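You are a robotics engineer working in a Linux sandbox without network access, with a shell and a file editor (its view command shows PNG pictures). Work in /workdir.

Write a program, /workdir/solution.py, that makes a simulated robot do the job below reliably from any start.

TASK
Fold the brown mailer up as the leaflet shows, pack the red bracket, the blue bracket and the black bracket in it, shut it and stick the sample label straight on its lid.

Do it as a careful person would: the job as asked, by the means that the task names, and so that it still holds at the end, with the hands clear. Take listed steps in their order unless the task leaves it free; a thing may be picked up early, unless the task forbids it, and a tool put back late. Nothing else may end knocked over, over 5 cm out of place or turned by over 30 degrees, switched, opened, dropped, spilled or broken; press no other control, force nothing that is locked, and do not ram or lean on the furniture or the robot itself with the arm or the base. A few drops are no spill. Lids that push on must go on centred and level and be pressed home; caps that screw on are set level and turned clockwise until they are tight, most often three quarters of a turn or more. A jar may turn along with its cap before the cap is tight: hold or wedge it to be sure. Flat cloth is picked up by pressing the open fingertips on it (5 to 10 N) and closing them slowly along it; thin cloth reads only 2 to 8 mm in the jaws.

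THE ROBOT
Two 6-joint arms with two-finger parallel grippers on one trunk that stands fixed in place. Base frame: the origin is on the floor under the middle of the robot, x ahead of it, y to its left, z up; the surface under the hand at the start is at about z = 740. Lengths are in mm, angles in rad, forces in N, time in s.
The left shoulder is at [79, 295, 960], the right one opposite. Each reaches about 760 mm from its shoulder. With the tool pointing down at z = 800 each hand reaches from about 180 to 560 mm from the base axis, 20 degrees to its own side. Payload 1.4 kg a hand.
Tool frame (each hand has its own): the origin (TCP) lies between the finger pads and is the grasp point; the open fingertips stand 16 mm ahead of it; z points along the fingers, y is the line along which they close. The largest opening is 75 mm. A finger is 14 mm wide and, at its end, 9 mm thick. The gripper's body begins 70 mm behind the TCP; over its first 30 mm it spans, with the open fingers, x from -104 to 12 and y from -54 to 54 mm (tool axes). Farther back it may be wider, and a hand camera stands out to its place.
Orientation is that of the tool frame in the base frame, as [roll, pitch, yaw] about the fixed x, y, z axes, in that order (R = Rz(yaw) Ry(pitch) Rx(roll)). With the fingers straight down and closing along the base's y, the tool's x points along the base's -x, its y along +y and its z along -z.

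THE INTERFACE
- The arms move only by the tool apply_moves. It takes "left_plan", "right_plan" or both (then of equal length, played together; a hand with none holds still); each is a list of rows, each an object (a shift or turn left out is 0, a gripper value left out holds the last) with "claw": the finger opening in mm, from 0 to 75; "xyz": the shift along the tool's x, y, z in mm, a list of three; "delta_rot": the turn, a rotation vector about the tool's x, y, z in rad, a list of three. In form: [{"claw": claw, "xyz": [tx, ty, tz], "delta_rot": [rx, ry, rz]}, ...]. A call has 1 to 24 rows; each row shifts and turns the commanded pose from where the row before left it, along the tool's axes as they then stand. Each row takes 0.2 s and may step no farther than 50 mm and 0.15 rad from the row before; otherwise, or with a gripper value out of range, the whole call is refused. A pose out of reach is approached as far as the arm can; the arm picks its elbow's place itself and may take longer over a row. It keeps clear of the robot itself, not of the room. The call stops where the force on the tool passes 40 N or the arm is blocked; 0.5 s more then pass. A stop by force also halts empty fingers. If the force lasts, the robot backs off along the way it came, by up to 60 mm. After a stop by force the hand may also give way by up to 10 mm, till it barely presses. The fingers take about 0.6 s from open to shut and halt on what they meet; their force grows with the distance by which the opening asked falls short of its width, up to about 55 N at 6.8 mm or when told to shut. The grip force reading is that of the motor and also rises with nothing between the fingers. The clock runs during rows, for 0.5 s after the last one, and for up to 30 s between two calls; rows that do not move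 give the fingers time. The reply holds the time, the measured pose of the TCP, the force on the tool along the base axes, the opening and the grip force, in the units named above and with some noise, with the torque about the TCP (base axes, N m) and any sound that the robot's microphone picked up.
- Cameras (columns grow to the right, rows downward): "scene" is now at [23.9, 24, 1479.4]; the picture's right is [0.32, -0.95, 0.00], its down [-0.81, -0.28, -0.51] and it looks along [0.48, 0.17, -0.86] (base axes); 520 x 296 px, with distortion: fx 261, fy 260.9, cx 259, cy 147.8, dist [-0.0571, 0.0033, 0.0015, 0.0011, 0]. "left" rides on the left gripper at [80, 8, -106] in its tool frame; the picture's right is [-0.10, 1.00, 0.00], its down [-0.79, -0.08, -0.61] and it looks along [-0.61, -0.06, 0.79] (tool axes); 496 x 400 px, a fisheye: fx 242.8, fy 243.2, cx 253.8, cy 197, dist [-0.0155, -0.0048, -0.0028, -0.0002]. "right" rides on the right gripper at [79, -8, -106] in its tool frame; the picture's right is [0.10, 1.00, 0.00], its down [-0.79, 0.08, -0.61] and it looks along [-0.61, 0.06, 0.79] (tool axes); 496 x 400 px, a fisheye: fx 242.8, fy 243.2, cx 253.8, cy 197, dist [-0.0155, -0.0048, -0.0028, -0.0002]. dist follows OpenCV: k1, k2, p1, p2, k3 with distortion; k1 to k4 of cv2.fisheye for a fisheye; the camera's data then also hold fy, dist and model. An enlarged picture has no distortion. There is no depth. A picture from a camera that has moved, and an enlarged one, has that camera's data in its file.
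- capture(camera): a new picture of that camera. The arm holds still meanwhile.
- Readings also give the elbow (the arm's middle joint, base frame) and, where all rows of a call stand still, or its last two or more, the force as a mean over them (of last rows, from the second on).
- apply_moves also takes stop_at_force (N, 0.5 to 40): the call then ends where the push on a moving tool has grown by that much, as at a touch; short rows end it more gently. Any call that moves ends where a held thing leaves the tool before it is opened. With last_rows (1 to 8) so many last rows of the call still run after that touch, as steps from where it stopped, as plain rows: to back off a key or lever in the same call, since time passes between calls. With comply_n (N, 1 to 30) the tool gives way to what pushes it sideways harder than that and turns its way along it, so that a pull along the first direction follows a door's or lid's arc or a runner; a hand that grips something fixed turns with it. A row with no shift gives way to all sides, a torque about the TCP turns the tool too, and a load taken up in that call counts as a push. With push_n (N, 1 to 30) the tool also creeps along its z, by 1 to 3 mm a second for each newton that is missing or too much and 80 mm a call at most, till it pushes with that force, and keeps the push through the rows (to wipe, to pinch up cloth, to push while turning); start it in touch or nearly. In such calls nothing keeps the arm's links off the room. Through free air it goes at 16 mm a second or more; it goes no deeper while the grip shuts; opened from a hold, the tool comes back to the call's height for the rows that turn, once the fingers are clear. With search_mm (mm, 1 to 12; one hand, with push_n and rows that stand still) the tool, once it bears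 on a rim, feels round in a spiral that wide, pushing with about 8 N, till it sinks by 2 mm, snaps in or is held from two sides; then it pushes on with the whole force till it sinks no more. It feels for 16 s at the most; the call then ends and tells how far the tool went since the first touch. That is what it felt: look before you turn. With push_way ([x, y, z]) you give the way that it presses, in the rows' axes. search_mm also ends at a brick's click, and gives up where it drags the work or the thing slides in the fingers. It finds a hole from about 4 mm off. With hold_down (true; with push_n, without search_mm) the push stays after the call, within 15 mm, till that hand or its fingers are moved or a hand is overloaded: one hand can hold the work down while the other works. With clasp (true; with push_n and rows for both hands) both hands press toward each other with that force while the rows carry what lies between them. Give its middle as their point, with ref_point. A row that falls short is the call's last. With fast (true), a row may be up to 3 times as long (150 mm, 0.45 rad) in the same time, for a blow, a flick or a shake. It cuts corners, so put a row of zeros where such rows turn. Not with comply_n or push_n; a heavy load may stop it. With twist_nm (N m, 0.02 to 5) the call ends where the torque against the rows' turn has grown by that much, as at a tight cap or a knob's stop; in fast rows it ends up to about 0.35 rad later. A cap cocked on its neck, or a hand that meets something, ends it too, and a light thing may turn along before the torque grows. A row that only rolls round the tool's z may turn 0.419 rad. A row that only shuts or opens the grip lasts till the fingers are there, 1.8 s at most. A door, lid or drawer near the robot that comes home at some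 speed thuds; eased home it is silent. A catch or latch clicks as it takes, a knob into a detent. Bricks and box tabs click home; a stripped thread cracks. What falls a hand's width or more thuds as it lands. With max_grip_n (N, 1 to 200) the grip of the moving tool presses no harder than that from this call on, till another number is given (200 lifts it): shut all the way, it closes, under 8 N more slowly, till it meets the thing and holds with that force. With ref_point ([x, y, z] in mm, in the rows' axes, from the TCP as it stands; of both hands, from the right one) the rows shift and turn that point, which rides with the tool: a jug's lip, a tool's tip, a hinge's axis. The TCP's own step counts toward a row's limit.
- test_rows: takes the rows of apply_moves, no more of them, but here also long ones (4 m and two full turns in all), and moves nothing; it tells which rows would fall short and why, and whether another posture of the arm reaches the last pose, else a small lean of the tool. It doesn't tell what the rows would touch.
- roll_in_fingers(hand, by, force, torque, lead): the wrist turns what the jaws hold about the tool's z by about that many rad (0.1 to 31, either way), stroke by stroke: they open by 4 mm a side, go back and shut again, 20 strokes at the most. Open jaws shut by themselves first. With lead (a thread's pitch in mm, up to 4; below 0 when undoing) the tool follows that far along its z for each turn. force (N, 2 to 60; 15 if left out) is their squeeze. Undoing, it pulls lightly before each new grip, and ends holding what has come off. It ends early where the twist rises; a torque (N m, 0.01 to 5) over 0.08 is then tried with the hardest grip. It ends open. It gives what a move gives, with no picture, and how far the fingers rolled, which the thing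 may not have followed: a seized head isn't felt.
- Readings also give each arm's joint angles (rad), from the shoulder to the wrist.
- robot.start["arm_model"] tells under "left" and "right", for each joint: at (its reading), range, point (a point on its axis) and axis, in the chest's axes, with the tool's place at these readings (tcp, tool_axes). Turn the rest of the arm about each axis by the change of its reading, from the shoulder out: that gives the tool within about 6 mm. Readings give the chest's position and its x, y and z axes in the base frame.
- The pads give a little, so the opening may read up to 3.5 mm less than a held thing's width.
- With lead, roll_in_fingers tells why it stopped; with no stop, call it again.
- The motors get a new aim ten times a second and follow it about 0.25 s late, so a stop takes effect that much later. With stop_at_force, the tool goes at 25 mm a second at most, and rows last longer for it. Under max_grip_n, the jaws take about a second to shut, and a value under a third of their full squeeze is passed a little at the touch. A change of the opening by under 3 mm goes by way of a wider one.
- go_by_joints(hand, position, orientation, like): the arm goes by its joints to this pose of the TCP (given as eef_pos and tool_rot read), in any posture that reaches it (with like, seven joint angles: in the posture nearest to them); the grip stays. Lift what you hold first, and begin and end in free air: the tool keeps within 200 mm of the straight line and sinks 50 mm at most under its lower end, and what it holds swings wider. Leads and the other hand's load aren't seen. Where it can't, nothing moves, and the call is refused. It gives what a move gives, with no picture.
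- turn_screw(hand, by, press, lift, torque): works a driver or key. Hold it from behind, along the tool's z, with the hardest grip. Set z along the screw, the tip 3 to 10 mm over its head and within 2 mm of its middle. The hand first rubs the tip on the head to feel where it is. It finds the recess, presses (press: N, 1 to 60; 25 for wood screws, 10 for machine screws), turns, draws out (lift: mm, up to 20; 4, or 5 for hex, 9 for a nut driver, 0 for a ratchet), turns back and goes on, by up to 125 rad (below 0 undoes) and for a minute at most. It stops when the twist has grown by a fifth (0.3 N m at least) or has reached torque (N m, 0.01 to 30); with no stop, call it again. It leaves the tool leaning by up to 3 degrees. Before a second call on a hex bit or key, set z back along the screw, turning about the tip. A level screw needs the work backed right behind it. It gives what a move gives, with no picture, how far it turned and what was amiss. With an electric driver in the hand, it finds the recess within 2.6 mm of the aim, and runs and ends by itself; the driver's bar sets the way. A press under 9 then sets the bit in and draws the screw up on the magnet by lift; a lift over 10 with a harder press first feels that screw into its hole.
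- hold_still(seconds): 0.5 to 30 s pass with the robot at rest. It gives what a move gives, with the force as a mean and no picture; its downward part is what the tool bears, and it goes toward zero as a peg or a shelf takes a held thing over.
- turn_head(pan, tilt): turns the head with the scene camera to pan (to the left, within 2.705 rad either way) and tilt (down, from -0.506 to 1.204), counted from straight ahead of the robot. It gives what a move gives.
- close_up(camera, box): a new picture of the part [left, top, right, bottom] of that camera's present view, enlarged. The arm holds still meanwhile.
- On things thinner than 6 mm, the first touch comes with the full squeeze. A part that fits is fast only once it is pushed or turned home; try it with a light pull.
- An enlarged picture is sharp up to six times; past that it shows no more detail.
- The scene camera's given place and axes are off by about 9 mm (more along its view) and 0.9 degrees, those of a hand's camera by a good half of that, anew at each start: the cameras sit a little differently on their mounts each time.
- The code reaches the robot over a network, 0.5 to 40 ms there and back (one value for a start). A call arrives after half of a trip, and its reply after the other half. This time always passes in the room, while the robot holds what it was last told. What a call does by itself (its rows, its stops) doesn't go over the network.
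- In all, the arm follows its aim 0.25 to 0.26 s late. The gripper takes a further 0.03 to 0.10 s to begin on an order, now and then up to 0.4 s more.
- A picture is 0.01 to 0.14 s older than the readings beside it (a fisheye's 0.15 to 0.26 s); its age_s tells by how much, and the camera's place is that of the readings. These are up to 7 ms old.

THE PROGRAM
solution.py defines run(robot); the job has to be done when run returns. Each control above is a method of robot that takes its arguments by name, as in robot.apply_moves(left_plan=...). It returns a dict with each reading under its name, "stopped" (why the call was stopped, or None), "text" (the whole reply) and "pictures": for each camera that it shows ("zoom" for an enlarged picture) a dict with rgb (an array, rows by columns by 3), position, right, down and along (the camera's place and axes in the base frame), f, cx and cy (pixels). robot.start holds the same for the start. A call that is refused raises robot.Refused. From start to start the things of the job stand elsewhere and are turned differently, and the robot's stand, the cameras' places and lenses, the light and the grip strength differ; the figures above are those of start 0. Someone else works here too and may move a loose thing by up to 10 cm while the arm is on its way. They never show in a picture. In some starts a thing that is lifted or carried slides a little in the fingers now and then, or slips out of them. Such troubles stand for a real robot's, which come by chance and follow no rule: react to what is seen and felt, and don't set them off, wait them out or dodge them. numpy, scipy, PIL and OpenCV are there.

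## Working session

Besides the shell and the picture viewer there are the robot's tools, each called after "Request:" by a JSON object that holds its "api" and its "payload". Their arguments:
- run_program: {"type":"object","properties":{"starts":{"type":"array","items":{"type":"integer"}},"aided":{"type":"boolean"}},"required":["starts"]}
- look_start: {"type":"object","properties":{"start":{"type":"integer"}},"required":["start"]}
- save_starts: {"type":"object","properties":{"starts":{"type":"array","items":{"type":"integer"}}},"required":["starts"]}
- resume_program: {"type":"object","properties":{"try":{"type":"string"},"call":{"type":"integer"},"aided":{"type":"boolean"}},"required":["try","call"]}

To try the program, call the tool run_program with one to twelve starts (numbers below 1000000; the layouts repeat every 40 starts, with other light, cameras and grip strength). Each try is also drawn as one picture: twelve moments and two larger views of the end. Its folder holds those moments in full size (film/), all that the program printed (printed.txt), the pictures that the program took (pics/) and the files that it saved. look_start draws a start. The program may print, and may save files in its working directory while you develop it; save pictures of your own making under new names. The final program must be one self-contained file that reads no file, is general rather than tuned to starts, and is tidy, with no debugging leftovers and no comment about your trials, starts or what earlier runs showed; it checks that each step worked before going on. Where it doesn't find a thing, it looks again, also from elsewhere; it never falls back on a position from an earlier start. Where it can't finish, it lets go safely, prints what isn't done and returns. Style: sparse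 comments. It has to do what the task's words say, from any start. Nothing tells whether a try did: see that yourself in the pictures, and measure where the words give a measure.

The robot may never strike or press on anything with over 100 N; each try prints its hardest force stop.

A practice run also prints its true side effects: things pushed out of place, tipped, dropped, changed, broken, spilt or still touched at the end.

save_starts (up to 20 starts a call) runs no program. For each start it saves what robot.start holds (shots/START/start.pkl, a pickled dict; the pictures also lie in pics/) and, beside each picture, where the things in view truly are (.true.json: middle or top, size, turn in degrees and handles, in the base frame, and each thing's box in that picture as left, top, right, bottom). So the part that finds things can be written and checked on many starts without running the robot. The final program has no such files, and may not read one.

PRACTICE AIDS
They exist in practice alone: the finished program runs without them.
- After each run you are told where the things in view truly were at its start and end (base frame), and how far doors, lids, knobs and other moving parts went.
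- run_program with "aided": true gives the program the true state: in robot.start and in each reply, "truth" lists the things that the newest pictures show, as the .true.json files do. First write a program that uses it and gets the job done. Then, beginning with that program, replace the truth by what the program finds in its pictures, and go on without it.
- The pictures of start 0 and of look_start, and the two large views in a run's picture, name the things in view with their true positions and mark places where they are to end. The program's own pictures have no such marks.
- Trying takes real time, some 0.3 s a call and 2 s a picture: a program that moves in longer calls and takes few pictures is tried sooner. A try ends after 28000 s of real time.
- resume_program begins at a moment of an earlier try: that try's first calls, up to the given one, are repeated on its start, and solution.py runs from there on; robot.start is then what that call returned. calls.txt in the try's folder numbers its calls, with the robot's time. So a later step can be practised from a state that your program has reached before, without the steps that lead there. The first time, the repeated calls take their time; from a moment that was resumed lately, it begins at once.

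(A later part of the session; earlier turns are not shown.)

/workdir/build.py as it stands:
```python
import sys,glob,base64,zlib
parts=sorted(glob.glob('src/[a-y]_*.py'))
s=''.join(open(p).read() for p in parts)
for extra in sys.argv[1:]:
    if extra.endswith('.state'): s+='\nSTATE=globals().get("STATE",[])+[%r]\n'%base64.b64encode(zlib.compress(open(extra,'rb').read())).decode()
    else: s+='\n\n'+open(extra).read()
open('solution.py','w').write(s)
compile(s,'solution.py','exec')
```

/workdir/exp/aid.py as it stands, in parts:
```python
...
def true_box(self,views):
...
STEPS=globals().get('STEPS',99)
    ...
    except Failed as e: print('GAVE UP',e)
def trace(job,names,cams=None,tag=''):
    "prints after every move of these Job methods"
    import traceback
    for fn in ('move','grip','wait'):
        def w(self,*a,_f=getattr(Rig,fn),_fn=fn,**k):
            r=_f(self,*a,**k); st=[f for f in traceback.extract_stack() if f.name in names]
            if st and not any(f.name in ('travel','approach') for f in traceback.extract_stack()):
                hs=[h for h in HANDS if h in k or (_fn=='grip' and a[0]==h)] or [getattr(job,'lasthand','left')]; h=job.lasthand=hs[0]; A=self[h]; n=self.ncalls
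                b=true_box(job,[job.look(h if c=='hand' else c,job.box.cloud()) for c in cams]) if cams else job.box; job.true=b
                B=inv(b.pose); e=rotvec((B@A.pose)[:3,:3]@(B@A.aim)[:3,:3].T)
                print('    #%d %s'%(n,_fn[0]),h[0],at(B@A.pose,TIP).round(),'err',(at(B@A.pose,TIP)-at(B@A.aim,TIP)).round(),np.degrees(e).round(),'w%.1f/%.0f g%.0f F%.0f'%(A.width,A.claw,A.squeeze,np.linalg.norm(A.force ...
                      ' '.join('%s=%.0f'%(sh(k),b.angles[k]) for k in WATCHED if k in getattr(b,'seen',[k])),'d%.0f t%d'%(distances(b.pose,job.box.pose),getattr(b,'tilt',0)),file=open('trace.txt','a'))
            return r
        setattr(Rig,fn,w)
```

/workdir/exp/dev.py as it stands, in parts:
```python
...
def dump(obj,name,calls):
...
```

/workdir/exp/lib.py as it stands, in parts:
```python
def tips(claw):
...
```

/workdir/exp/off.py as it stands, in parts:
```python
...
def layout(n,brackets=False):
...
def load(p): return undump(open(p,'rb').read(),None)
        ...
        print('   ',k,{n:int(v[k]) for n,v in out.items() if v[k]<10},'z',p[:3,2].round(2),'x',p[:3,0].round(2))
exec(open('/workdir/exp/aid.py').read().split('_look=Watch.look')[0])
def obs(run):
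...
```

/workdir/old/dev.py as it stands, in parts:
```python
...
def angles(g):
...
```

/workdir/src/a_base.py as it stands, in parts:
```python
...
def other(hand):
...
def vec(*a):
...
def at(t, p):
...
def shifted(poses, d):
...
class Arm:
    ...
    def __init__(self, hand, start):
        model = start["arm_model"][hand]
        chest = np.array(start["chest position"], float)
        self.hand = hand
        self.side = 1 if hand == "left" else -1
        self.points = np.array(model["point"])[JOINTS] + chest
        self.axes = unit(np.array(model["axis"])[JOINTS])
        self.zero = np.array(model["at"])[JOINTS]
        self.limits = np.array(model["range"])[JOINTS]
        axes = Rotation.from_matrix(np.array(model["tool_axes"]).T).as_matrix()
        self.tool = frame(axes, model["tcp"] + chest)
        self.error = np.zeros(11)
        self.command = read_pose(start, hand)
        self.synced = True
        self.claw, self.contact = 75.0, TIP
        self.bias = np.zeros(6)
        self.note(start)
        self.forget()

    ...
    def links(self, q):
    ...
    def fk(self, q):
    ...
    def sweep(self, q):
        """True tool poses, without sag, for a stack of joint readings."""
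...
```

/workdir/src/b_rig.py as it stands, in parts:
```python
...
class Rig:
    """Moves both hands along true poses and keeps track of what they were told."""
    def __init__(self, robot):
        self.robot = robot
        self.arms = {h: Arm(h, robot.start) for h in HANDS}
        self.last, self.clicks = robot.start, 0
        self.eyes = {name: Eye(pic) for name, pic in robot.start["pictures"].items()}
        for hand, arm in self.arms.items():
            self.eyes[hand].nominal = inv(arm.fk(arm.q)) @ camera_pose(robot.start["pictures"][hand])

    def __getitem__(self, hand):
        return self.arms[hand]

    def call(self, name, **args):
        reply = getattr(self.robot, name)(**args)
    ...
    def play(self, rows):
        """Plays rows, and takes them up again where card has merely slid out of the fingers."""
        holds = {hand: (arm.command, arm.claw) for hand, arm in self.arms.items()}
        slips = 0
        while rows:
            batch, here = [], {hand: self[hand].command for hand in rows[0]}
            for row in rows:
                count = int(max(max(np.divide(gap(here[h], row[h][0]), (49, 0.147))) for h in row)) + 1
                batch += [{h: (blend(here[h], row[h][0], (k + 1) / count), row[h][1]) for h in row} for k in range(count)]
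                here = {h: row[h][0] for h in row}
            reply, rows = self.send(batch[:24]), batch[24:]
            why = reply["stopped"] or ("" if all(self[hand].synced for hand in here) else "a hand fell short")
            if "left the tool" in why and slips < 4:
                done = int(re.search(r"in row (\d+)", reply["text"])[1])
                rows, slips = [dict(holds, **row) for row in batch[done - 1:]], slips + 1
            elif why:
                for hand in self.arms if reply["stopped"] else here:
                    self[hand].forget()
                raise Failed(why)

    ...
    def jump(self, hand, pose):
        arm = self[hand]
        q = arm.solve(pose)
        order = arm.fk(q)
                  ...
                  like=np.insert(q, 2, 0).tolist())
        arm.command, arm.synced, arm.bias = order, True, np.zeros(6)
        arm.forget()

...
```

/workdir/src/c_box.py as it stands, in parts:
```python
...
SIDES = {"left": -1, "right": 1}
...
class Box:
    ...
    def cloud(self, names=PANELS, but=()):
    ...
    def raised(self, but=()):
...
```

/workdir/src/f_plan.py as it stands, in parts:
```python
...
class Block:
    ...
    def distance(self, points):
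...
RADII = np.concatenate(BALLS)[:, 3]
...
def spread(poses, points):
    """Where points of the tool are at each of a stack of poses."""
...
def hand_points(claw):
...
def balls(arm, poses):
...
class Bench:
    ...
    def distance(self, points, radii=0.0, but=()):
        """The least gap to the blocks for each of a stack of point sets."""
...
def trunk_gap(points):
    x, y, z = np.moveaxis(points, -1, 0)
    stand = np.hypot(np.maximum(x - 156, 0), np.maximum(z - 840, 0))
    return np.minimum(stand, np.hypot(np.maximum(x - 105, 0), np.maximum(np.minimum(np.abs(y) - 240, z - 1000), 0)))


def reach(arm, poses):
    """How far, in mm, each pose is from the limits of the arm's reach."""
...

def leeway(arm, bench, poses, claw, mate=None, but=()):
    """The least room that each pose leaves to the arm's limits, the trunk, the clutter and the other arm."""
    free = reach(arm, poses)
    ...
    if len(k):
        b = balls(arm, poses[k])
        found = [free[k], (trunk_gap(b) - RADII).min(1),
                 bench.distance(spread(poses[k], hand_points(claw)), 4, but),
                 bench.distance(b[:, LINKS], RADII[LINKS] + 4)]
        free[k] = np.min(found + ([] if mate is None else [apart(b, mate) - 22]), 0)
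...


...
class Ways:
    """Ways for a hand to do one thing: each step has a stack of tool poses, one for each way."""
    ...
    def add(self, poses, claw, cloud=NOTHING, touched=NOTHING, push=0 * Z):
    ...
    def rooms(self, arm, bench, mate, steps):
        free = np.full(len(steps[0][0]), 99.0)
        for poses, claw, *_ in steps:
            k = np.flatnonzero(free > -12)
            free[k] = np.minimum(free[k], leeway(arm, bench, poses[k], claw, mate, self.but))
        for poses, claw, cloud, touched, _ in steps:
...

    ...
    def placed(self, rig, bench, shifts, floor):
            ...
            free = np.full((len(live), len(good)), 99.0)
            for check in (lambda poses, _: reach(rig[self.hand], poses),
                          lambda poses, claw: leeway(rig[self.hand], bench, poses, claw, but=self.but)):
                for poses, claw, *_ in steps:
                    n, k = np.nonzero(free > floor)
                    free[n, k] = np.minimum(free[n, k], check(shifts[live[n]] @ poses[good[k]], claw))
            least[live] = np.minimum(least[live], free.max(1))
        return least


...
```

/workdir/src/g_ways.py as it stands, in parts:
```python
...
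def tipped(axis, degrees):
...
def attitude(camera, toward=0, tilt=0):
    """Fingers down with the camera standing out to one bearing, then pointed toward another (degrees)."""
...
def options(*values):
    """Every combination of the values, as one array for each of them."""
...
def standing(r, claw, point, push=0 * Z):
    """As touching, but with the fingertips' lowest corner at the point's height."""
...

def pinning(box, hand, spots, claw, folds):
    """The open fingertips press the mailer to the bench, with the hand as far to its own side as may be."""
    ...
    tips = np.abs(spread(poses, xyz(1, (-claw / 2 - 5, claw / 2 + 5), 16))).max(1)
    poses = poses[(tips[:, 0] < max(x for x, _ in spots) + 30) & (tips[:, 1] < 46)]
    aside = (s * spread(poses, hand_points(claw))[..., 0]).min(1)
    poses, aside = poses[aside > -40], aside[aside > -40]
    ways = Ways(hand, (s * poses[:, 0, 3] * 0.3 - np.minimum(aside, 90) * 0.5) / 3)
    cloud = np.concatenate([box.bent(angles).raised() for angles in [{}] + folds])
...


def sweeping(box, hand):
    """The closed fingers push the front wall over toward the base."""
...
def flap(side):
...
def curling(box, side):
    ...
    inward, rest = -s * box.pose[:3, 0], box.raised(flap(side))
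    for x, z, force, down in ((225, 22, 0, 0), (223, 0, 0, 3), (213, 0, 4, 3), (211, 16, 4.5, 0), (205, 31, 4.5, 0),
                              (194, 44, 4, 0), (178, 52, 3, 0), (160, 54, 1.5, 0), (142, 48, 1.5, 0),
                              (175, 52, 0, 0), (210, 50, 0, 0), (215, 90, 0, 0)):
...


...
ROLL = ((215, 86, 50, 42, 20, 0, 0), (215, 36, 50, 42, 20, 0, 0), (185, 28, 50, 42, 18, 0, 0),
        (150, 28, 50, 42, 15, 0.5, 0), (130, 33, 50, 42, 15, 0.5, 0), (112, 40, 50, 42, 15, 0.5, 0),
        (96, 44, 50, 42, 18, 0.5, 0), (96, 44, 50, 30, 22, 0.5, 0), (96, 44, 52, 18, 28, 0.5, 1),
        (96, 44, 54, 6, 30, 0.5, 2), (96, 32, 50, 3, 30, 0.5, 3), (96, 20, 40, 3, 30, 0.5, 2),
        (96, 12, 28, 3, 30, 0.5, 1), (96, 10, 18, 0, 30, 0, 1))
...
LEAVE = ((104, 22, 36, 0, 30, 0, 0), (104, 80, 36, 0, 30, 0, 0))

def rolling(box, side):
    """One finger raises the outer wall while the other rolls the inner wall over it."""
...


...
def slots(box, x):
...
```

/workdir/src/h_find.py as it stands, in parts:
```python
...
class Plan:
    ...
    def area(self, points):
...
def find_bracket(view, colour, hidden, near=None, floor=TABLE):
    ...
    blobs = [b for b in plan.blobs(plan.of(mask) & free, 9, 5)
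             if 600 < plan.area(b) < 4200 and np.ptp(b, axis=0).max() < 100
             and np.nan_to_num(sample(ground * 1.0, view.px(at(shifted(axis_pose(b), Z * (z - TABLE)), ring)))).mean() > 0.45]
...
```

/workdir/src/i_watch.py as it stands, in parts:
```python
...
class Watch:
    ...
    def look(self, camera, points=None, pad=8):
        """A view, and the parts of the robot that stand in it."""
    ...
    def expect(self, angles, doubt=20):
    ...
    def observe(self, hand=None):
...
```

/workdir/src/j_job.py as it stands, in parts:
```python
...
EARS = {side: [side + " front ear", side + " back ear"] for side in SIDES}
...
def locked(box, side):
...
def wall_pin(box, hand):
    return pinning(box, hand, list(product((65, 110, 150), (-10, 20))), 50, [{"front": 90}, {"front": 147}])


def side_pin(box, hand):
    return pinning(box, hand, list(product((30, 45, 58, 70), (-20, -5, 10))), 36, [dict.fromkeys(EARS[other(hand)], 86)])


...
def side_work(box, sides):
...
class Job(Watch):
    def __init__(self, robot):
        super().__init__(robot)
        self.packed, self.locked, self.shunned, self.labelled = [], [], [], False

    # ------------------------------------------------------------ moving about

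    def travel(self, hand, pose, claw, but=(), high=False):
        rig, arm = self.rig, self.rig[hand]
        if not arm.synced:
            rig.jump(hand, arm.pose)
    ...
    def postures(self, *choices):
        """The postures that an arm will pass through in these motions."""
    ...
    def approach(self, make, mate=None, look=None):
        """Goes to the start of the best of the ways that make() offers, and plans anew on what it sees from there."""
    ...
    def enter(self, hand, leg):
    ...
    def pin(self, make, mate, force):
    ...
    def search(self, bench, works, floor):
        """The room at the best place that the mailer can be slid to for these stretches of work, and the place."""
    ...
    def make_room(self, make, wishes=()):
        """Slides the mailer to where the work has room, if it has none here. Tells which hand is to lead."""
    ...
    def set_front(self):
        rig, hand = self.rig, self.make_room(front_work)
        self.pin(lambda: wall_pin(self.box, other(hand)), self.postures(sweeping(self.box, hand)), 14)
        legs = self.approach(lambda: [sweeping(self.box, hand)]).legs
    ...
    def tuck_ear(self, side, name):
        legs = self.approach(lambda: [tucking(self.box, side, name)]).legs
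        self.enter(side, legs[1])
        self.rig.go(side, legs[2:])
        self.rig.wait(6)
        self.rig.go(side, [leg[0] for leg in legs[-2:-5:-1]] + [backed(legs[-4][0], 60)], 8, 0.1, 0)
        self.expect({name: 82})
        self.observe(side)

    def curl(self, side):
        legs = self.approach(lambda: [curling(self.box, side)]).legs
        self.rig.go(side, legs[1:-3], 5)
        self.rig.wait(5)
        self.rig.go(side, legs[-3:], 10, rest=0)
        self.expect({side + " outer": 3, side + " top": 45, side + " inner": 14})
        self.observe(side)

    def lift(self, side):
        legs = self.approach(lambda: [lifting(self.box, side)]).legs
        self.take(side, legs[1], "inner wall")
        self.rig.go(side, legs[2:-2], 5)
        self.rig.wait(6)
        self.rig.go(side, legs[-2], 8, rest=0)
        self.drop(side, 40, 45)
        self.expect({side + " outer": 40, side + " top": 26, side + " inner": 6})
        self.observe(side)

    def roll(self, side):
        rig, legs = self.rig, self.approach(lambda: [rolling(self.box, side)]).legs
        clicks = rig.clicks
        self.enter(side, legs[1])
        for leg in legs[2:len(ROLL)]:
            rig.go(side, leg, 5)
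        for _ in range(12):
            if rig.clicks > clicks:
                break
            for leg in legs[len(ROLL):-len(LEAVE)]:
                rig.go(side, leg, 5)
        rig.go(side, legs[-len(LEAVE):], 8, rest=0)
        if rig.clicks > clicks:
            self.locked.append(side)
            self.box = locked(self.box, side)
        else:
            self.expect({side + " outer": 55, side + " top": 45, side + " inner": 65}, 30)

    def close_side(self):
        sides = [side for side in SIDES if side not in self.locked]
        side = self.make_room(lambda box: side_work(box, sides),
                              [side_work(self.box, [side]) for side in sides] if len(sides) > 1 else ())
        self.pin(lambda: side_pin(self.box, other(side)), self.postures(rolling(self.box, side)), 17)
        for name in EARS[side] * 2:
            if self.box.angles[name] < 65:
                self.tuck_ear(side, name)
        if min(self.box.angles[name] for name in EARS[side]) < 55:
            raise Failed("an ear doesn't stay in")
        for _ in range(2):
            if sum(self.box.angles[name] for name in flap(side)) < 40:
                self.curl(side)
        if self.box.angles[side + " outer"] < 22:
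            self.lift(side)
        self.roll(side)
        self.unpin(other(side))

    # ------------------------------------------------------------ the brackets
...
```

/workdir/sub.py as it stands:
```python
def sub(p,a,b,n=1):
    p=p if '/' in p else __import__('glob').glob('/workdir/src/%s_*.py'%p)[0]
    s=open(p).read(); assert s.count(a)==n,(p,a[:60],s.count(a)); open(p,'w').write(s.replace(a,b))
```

Request:
{"api": "run_program", "payload": {"starts": [6]}}

```text
start 6: the program ran to its end; ended at 17 s after 422 calls; force stops 0; side effects: none; picture: runs/125_start6/film.png
truly, at the start (base frame, mm): brown mailer middle [451.0, 53.0, 741.0], turned -86.0 degrees; red bracket middle [473.0, -246.0, 758.0], turned -1.0 degrees; brown mailer inside top [455.0, 53.0, 743.0], turned -86.0 degrees; blue bracket middle [364.0, -201.0, 758.0], turned 106.0 degrees; black bracket middle [401.0, -269.0, 758.0], turned -48.0 degrees; sample label middle [614.0, -165.0, 815.0], turned -74.0 degrees; brown mailer front wall middle [367.0, 46.0, 741.0], turned to 0.0 degrees (shut 90.0, open 0.0); brown mailer right front ear middle [376.0, -68.0, 741.0], turned to -0.0 degrees (shut 90.0, open 0.0); brown mailer right inner wall middle [466.0, -134.0, 741.0], turned to 0.0 degrees (shut 90.0, open 0.0); brown mailer left front ear middle [359.0, 161.0, 741.0], turned to -0.0 degrees (shut 90.0, open 0.0); pallet bracket middle [420.0, -373.0, 762.0], turned -93.0 degrees; brown mailer right wall top middle [463.0, -102.0, 741.0], turned to 0.0 degrees (shut 90.0, open 0.0); brown mailer right outer wall middle [461.0, -70.0, 741.0], turned to -0.0 degrees (shut 90.0, open 0.0); pallet bracket middle [420.0, -427.0, 762.0], turned -90.0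 degrees; brown mailer left outer wall middle [442.0, 175.0, 741.0], turned to -0.0 degrees (shut 90.0, open 0.0); pallet bracket middle [520.0, -373.0, 762.0], turned -88.0 degrees
truly, at the end (base frame, mm): brown mailer middle [451.0, 53.0, 741.0], turned -86.0 degrees; red bracket middle [473.0, -246.0, 758.0], turned -1.0 degrees; brown mailer inside top [455.0, 53.0, 743.0], turned -86.0 degrees; blue bracket middle [364.0, -201.0, 758.0], turned 106.0 degrees; black bracket middle [401.0, -269.0, 758.0], turned -48.0 degrees; sample label middle [614.0, -165.0, 815.0], turned -74.0 degrees; pallet bracket middle [420.0, -373.0, 762.0], turned -93.0 degrees; pallet bracket middle [420.0, -427.0, 762.0], turned -90.0 degrees; pallet bracket middle [420.0, -481.0, 762.0], turned -87.0 degrees; shallow bracket tray middle [470.0, -427.0, 747.0], turned -90.0 degrees; pallet bracket middle [520.0, -373.0, 762.0], turned -88.0 degrees; pallet bracket middle [520.0, -427.0, 762.0], turned -92.0 degrees; pallet bracket middle [520.0, -481.0, 762.0], turned -89.0 degrees; brown mailer right inner wall middle [466.0, -134.0, 741.0], turned to 0.0 degrees (shut 90.0, open 0.0); brown mailer right front ear middle [376.0, -68.0, 741.0], turned to -0.0 degrees (shut 90.0, open 0.0); brown mailer right wall top middle [463.0, -102.0, 741.0], turned to 0.0 degrees (shut 90.0, open 0.0)
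truly, parts that move: brown mailer front wall turns from 90 (shut) to 0 (open) degrees: 0 at the start, 0 to 0 on the way, 0 at the end; brown mailer right front ear turns from 90 (shut) to 0 (open) degrees: -0 at the start, -0 to -0 on the way, -0 at the end; brown mailer right inner wall turns from 90 (shut) to 0 (open) degrees: 0 at the start, 0 to 0 on the way, 0 at the end; brown mailer left front ear turns from 90 (shut) to 0 (open) degrees: -0 at the start, -0 to -0 on the way, -0 at the end; brown mailer right wall top turns from 90 (shut) to 0 (open) degrees: 0 at the start, 0 to 0 on the way, 0 at the end; brown mailer right outer wall turns from 90 (shut) to 0 (open) degrees: -0 at the start, -0 to -0 on the way, -0 at the end; brown mailer left outer wall turns from 90 (shut) to 0 (open) degrees: -0 at the start, -0 to -0 on the way, -0 at the end; brown mailer right back ear turns from 90 (shut) to 0 (open) degrees: 0 at the start, 0 to 0 on the way, 0 at the end
```

```bash
cd /workdir; python3 - <<'E'
import pickle,re,collections
o=pickle.load(open('runs/125_start6/body.pkl','rb'))
print(collections.Counter(re.sub(r'[\d.]+','#',t)[:110] for _,t in o).most_common(8))
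print([t[:500] for _,t in o if 'body' in t][0])
E
```

```text
[('every row is in reach', 309), ("right hand would fall short: row #, # (row #: the arm would meet the robot's body; short by # mm and # rad; no", 17), ("right hand would fall short: row #, #, # (row #: the arm would meet the robot's body; short by # mm and # rad;", 17), ("right hand would fall short: row #, #, #, #, # (row #: the arm would meet the robot's body; short by # mm and ", 14), ("right hand would fall short: row # (row #: the arm would meet the robot's body; short by # mm and # rad; no cl", 13), ("right hand would fall short: row #, #, #, # (row #: the arm would meet the robot's body; short by # mm and # r", 13), ("right hand would fall short: row #, #, #, #, #, # (row #: the arm would meet the robot's body; short by # mm a", 11), ("right hand would fall short: row #, #, #, #, #, #, # (row #: the arm would meet the robot's body; short by # m", 8)]
right hand would fall short: row 23, 24 (row 23: the arm would meet the robot's body; short by 12.0 mm and 0.052 rad; no clear posture reaches the last pose from here; it does with the tool turned by [-0.14, 0.489, 0.087] rad about the base axes)
```

```bash
cd /workdir && cat > tmp/t1.py <<'E'
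exec(open('exp/off.py').read())
o=pickle.load(open('runs/125_start6/body.pkl','rb')); rig=layout(6)[0]; arm=rig['right']; bad=[]; good=[]
for Q,t in o:
    m=re.search(r'\(row (\d+): the arm would meet the robot.s body',t)
    if m: k=int(m[1])-1; bad.append((Q[k-1],Q[k])); good+=list(Q[4:k])
    elif t.startswith('every'): good+=list(Q[4:])
def info(q):
    p=arm.fk(q); b=balls(arm,p); g=trunk_gap(b)-RADII; k=g.argmin(); return g[k],k,b[k],at(arm.links(q)[1],arm.points[2])
rows=[(info(b),b) for a,b in bad]; print(len(rows))
for (g,k,c,el),q in sorted(rows,key=lambda r:-r[0][0])[:45:2]: print('%.0f'%g,k,c.round(),el.round(),q)
print(np.percentile([r[0][0] for r in rows],[0,10,25,50,75]))
G=np.array([info(q)[3] for q in good]); GG=np.array([info(q)[0] for q in good[::5]]); print('good gaps',np.percentile(GG,[0,1,5,10]))
for y in range(-200,40,25):
    s=G[(G[:,1]>=y)&(G[:,1]<y+25)]
    if len(s): print(y,len(s),s[s[:,0].argmin()].round())
pickle.dump((bad,good),open('tmp/body.pkl','wb'))
E
python3 tmp/t1.py
```

```text
110
56 3 [173.  93. 899.] [ 142. -124. 1158.] [ 1.14  0.72  1.57  0.82  1.57 -1.29]
52 3 [179. 205. 893.] [ 154.  -65. 1084.] [ 1.19  1.08  0.98  0.9   1.37 -1.11]
43 18 [ 177.   28. 1093.] [ 135.  -90. 1129.] [ 1.23  0.87  1.22  0.8   1.49 -1.33]
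41 5 [ 194. -105.  872.] [ 126. -209. 1207.] [ 0.94  0.36  2.3   0.71  2.   -0.24]
38 18 [ 172.   82. 1051.] [ 135.  -44. 1053.] [ 1.29  1.21  0.62  1.13  1.75 -1.4 ]
35 18 [ 169.  -17. 1100.] [ 128. -124. 1163.] [ 1.2   0.69  1.62  0.8   1.83 -1.16]
32 3 [ 184. -220.  865.] [ 156. -255. 1210.] [ 0.44  0.33  2.49  0.66  1.94 -1.77]
29 3 [169.  14. 873.] [ 148. -171. 1186.] [ 0.97  0.54  2.47 -0.83  1.08 -1.34]
28 9 [164.  80. 877.] [ 140. -178. 1192.] [ 0.99  0.5   2.38 -0.77  1.76  1.39]
27 2 [191. -26. 837.] [ 163. -132. 1156.] [ 1.02  0.73  1.86  1.22  1.91 -1.63]
26 3 [158.  89. 872.] [ 126. -120. 1160.] [ 1.22  0.71  1.67  0.53  1.69 -1.71]
24 2 [ 187. -384.  850.] [ 160. -344. 1208.] [-0.41  0.35  2.53  0.59  1.19  1.54]
22 3 [ 184. -157.  816.] [ 205. -175. 1161.] [ 0.71  0.71  2.22  0.91  2.03 -1.2 ]
22 9 [152. -87. 872.] [ 103. -259. 1221.] [0.77 0.15 2.46 0.18 1.92 0.94]
19 3 [130. -29. 916.] [ 127. -138. 1173.] [ 1.18  0.63  1.78  1.22  1.76 -1.65]
18 9 [167.  38. 866.] [ 185. -144. 1153.] [ 0.89  0.75  2.11 -0.65  1.02  1.18]
17 7 [181.   0. 809.] [ 159.  -70. 1089.] [1.16 1.06 1.49 1.25 2.03 0.27]
17 2 [ 181. -328.  846.] [ 178. -346. 1202.] [-0.37  0.42  2.55  0.72  0.65  1.4 ]
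16 9 [164.  68. 865.] [ 113. -166. 1193.] [ 1.19  0.49  1.98 -0.35  1.73  0.34]
16 18 [ 150.  -51. 1104.] [ 115. -150. 1184.] [1.22 0.56 1.9  0.25 2.19 1.8 ]
16 9 [ 131. -291.  998.] [  -1. -278. 1210.] [-0.34 -0.33  2.46  0.83  1.38  0.18]
15 9 [143.  14. 865.] [ 131. -171. 1191.] [1.07 0.5  1.9  1.04 2.23 1.68]
14 9 [167. -20. 861.] [ 122. -210. 1209.] [ 0.97  0.34  2.24 -0.13  1.79  0.66]
[-33.   -12.21  -2.31   8.94  19.5 ]
good gaps [-33.   -19.87   5.45  16.06]
-200 1347 [  94. -187. 1205.]
-175 1008 [  86. -157. 1192.]
-150 662 [  92. -142. 1183.]
-125 438 [  98. -110. 1159.]
-100 233 [ 104.  -95. 1144.]
-75 83 [ 107.  -56. 1092.]
-50 18 [ 110.  -49. 1078.]
```

```bash
cd /workdir && cat > tmp/t1.py <<'E'
exec(open('exp/off.py').read())
bad,good=pickle.load(open('tmp/body.pkl','rb')); rig=layout(6)[0]; arm=rig['right']
good=np.array([q for q in good if q[2]<2.42])[::2]; bad=np.array([b for a,b in bad if b[2]<2.42])
def pts(Q):
    P=arm.sweep(Q); return np.concatenate([balls(arm,P),spread(P,hand_points(75))],1)
R=np.r_[RADII,0*hand_points(75)[:,0]]; G,B=pts(good),pts(bad); print(len(G),len(B))
def gp(p,X1,Z1,X2,use):
    x,y,z=np.moveaxis(p,-1,0)
    return (np.minimum(np.hypot(np.maximum(x-X1,0),np.maximum(z-Z1,0)),np.hypot(np.maximum(x-X2,0),np.maximum(np.minimum(np.abs(y)-240,z-1000),0)))-R)[:,use].min(1)
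res=[]
for name,use in (('balls',slice(0,len(RADII))),('all',slice(None))):
  for X1,Z1,X2 in product((140,150,160,170,180),(820,840,860,880),(70,85,105,120)):
    b=gp(B,X1,Z1,X2,use); t=np.percentile(b,93); res.append(((gp(G,X1,Z1,X2,use)<t).mean(),name,X1,Z1,X2,t,b.max()))
for r in sorted(res)[:6]: print(r)
_,name,X1,Z1,X2,t,_=sorted(res)[0]; use=slice(None) if name=='all' else slice(0,len(RADII)); b=gp(B,X1,Z1,X2,use)
for k in np.argsort(-b)[:8]: print(b[k].round(),bad[k],arm.fk(bad[k])[:3,3].round())
E
python3 tmp/t1.py
```

```text
3772 89
(np.float64(0.009278897136797455), 'all', 170, 860, 70, np.float64(0.0), np.float64(12.062702664858989))
(np.float64(0.010869565217391304), 'all', 160, 880, 70, np.float64(0.0), np.float64(0.07648895721303006))
(np.float64(0.01352067868504772), 'all', 170, 860, 85, np.float64(0.0), np.float64(12.062702664858989))
(np.float64(0.015111346765641569), 'all', 160, 880, 85, np.float64(0.0), np.float64(0.07648895721303006))
(np.float64(0.015641569459172854), 'all', 180, 860, 70, np.float64(0.0), np.float64(3.707460407082067))
(np.float64(0.019883351007423118), 'all', 180, 860, 85, np.float64(0.0), np.float64(3.707460407082067))
12.0 [ 1.05  0.16  2.28  0.45  1.46 -1.91] [248. -17. 839.]
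8.0 [ 1.23  0.87  1.22  0.8   1.49 -1.33] [261. 176. 822.]
3.0 [ 1.26  0.27  2.16  0.7   1.83 -1.82] [233. -30. 844.]
0.0 [ 1.19  0.71  1.62  0.55  1.61 -1.38] [278. 113. 803.]
0.0 [ 1.13  0.38  2.13  0.12  1.53 -1.53] [276.  73. 831.]
0.0 [ 1.41  1.07  0.96  0.79  2.26 -1.43] [286. 218. 865.]
0.0 [ 1.13  0.17  2.38  0.8   2.03 -1.84] [ 256. -146.  849.]
0.0 [ 0.71  0.71  2.22  0.91  2.03 -1.2 ] [ 252. -281.  787.]
```

```bash
cd /workdir && cat >> tmp/t1.py <<'E'
print()
def gp(p,X1,Z1,X2,use):
    x,y,z=np.moveaxis(p,-1,0); d=lambda a,b: np.hypot(np.maximum(a,0),np.maximum(b,0))+np.minimum(np.maximum(a,b),0)
    return (np.minimum(d(x-X1,z-Z1),d(x-X2,np.minimum(np.abs(y)-240,z-1000)))-R)[:,use].min(1)
res=[]
for name,use in (('balls',slice(0,len(RADII))),('all',slice(None))):
  for X1,Z1,X2 in product((150,160,170,180),(840,855,870,885,900),(70,85,100,115)):
    b=gp(B,X1,Z1,X2,use); t=np.percentile(b,93); res.append(((gp(G,X1,Z1,X2,use)<t).mean().round(3),name,X1,Z1,X2,t.round(),b.max().round()))
for r in sorted(res)[:6]+[r for r in sorted(res) if r[1]=='balls'][:2]: print(*r)
E
python3 tmp/t1.py | tail -8
```

```text
0.023 all 160 855 70 4.0 17.0
0.023 all 170 870 70 -8.0 2.0
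0.023 all 180 870 70 -13.0 1.0
0.024 all 180 870 85 -13.0 1.0
0.024 all 180 885 70 -20.0 -13.0
0.025 all 170 870 85 -8.0 2.0
0.047 balls 170 900 85 2.0 16.0
0.048 balls 170 900 70 3.0 16.0
```

```bash
cd /workdir && python3 - <<'E'
from sub import sub
sub('f','''    x, y, z = np.moveaxis(points, -1, 0)
    stand = np.hypot(np.maximum(x - 156, 0), np.maximum(z - 840, 0))
    return np.minimum(stand, np.hypot(np.maximum(x - 105, 0), np.maximum(np.minimum(np.abs(y) - 240, z - 1000), 0)))
''','''    x, y, z = np.moveaxis(points, -1, 0)
    return np.minimum(*[np.hypot(np.maximum(a, 0), np.maximum(b, 0)) + np.minimum(np.maximum(a, b), 0)
                        for a, b in ((x - 166, z - 864), (x - 88, np.minimum(np.abs(y) - 240, z - 1000)))])
''')
sub('f','def leeway(arm, bench, poses, claw, mate=None, but=()):','def leeway(arm, bench, poses, claw, mate=None, but=(), push=0 * Z):')
sub('f','''        b = balls(arm, poses[k])
        found = [free[k], (trunk_gap(b) - RADII).min(1),
                 bench.distance(spread(poses[k], hand_points(claw)), 4, but),
''','''        b, hand = balls(arm, poses[k]), spread(poses[k], hand_points(claw))
        found = [free[k], (trunk_gap(b + 2 * push) - RADII).min(1), trunk_gap(hand + 2 * push).min(1),
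                 bench.distance(hand, 4, but),
''')
sub('f','''        for poses, claw, *_ in steps:
            k = np.flatnonzero(free > -12)
            free[k] = np.minimum(free[k], leeway(arm, bench, poses[k], claw, mate, self.but))''','''        for poses, claw, _, _, push in steps:
            k = np.flatnonzero(free > -12)
            free[k] = np.minimum(free[k], leeway(arm, bench, poses[k], claw, mate, self.but, push))''')
sub('f','''            for check in (lambda poses, _: reach(rig[self.hand], poses),
                          lambda poses, claw: leeway(rig[self.hand], bench, poses, claw, but=self.but)):
                for poses, claw, *_ in steps:
                    n, k = np.nonzero(free > floor)
                    free[n, k] = np.minimum(free[n, k], check(shifts[live[n]] @ poses[good[k]], claw))
''','''            for check in (lambda poses, *_: reach(rig[self.hand], poses),
                          lambda poses, claw, push: leeway(rig[self.hand], bench, poses, claw, None, self.but, push * Z)):
                for poses, claw, _, _, push in steps:
                    n, k = np.nonzero(free > floor)
                    free[n, k] = np.minimum(free[n, k], check(shifts[live[n]] @ poses[good[k]], claw, push))
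''')
# shortfalls
sub('b','''        for hand, arm in self.arms.items():
            if hand + " hand out of reach" in reply["text"]:
                arm.synced = False
            if reply["stopped"]:
                arm.command = arm.read
''','''        for hand, arm in self.arms.items():
            short = re.search(hand + r" hand out of reach: row ([\\d, ]+)\\(.*?short by ([\\d.]+) mm and ([\\d.]+) rad", reply["text"])
            if short:
                arm.astray += len(short[1].split(",")) * (1 + float(short[2]) + 60 * float(short[3]))
            if reply["stopped"]:
                arm.command = arm.read
''')
sub('b','''("" if all(self[hand].synced for hand in here) else "a hand fell short")''','''("a hand fell short" if max(self[hand].astray for hand in here) > 25 else "")''')
sub('b','arm.command, arm.synced, arm.bias = order, True, np.zeros(6)','arm.command, arm.astray, arm.bias = order, 0.0, np.zeros(6)')
sub('a','self.synced = True','self.astray = 0.0')
sub('j','if not arm.synced:','if arm.astray:',2)
# pins
sub('j','''    return pinning(box, hand, list(product((65, 110, 150), (-10, 20))), 50, [{"front": 90}, {"front": 147}])''',
'''    return pinning(box, hand, list(product((40, 60, 80, 100, 120), (0, 25))), 62, [{"front": 90}, {"front": 147}], 1.0)''')
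sub('j','''[dict.fromkeys(EARS[other(hand)], 86)])''','''[dict.fromkeys(EARS[other(hand)], 86)], 0.3)''')
sub('j','self.postures(sweeping(self.box, hand)), 14)','self.postures(sweeping(self.box, hand)), 18)')
sub('g','def pinning(box, hand, spots, claw, folds):','def pinning(box, hand, spots, claw, folds, inward):')
sub('g','poses[:, 0, 3] * 0.3 -','poses[:, 0, 3] * inward -')
sub('g','(tips[:, 1] < 46)','(tips[:, 1] < 46 + 25 * (box.angles["back"] < 20))')
sub('g','''(223, 0, 0, 3), (213, 0, 4, 3), (211, 16, 4.5, 0), (205, 31, 4.5, 0),
                              (194, 44, 4, 0),''','''(224, 0, 0, 5), (213, 0, 6.5, 3), (211, 16, 6.5, 0), (205, 31, 5.5, 0),
                              (194, 44, 4, 0),''')
sub('g','''def rolling(box, side):''','''def seating(box, side):
    """The closed fingertips press on the top of a rolled wall."""
    forward, lean = options((10, 20, 30, 40), (0, 12))
    ways, s = Ways(side, forward / 10 + lean / 4), SIDES[side]
    poses = box.pose @ standing(tipped(X, forward) @ tipped(Y, s * lean) @ attitude(-90), 0, vec(s * 90, -6, 61))
    for up, force in ((30, 0), (0, 0), (0, 16), (0, 0), (30, 0)):
        ways.add(shifted(poses, Z * up), 0, box.raised(flap(side) + [side + " front ear", side + " back ear"]), push=-Z * force)
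    return ways


def rolling(box, side):''')
sub('j','''        clicks = rig.clicks
        self.enter(side, legs[1])
        for leg in legs[2:len(ROLL)]:
            rig.go(side, leg, 5)
        for _ in range(12):
            if rig.clicks > clicks:
                break
            for leg in legs[len(ROLL):-len(LEAVE)]:
                rig.go(side, leg, 5)
        rig.go(side, legs[-len(LEAVE):], 8, rest=0)
        if rig.clicks > clicks:
            self.locked.append(side)
            self.box = locked(self.box, side)
        else:
            self.expect({side + " outer": 55, side + " top": 45, side + " inner": 65}, 30)
''','''        self.enter(side, legs[1])
        self.expect({side + " outer": 90, side + " top": 78, side + " inner": 100}, 40)
        for leg in legs[2:len(ROLL)]:
            rig.go(side, leg, 5)
        for leg in legs[len(ROLL):-len(LEAVE)] * 4:
            if self.home(side):
                break
            rig.go(side, leg, 5)
        rig.go(side, legs[-len(LEAVE):], 8, rest=0)
        self.observe(side)

    def seat(self, side):
        legs = self.approach(lambda: [seating(self.box, side)]).legs
        self.rig.go(side, legs[1:3], 4, rest=5)
        self.rig.go(side, legs[3:], 8, rest=0)

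    def home(self, side):
        """Whether both tabs of the side in hand have been heard to click into their slots."""
        self.tabs[side] += self.rig.clicks
        self.rig.clicks = 0
        return self.tabs[side] >= 2

    def rolled(self, side):
        return self.box.angles[side + " outer"] > 80 and self.box.angles[side + " inner"] > 85
''')
sub('j','''        sides = [side for side in SIDES if side not in self.locked]
        side = self.make_room(lambda box: side_work(box, sides),
                              [side_work(self.box, [side]) for side in sides] if len(sides) > 1 else ())
        self.pin(''','''        sides = [side for side in SIDES if side not in self.locked]
        side = next((side for side in sides if self.rolled(side)), None)
        try:
            if side is None:
                side = self.make_room(lambda box: side_work(box, sides),
                                      [side_work(self.box, [side]) for side in sides] if len(sides) > 1 else ())
                self.fold_side(side)
            for _ in range(2):
                if self.rolled(side) and not self.home(side):
                    self.seat(side)
        finally:
            if side and self.home(side):
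                self.locked.append(side)
                self.box = locked(self.box, side)

    def fold_side(self, side):
        self.pin(''')
sub('j','''        self.packed, self.locked, self.shunned, self.labelled = [], [], [], False
''','''        self.packed, self.locked, self.shunned, self.labelled = [], [], [], False
        self.tabs = dict.fromkeys(SIDES, 0)
''')
sub('h','if 600 < plan.area(b) < 4200 and np.ptp(b, axis=0).max() < 100','if 600 < plan.area(b) < 5200 and np.ptp(b, axis=0).max() < 130')
sub('exp/aid.py',"def trace(job,names","""def fine(job,names):
    import traceback
    f=Rig.go
    def go(self,hand,legs,step=6.0,turn=0.07,rest=1):
        st=[x.name for x in traceback.extract_stack()]
        if isinstance(legs,list) and any(n in st for n in names) and 'approach' not in st:
            for k,l in enumerate(legs): f(self,hand,l,step,turn,rest*(k==len(legs)-1))
        else: f(self,hand,legs,step,turn,rest)
    Rig.go=go
def trace(job,names""")
sub('exp/aid.py',"                b=true_box(job,[job.look(h if c=='hand' else c,job.box.cloud()) for c in cams]) if cams else job.box; job.true=b","                b=job.box\n                if any(f.name in globals().get('SEEN',()) for f in traceback.extract_stack()): b=job.true=true_box(job,[job.look(h)])")
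sub('exp/aid.py',"for k in WATCHED if k in getattr(b,'seen',[k]))","for k in WATCHED if k in getattr(b,'seen',[]))")
sub('exp/aid.py',"print('    #%d %s'%(n,_fn[0]),h[0],","print('#%d %s'%(n,_fn[0]),h[0],")
E
cat > tmp/cfg.py <<'E'
STOP=(); MAXFAIL=3; STEPS=22; SEEN=('curl','seat'); WATCHED=[s+' '+p for s in SIDES for p in ('outer','top','inner')]
def prepare(job): trace(job,('haul','set_front','set_back','close_side','pack','fold_flaps','shut','stick')); fine(job,('curl',))
E
cat > tr.sh <<'E'
awk -v a=$2 -v b=$3 '{n=substr($1,2)+0} n>=a && n<=b' runs/$1/trace.txt | sed 's/\[ */[/g; s/\. */ /g; s/ \]/]/g; s/-0\([] ]\)/0\1/g; s/ d0 t0//; s/  */ /g' | cut -c1-110
E
python3 build.py exp/dev.py tmp/cfg.py exp/aid.py
```

```text
(no output)
```

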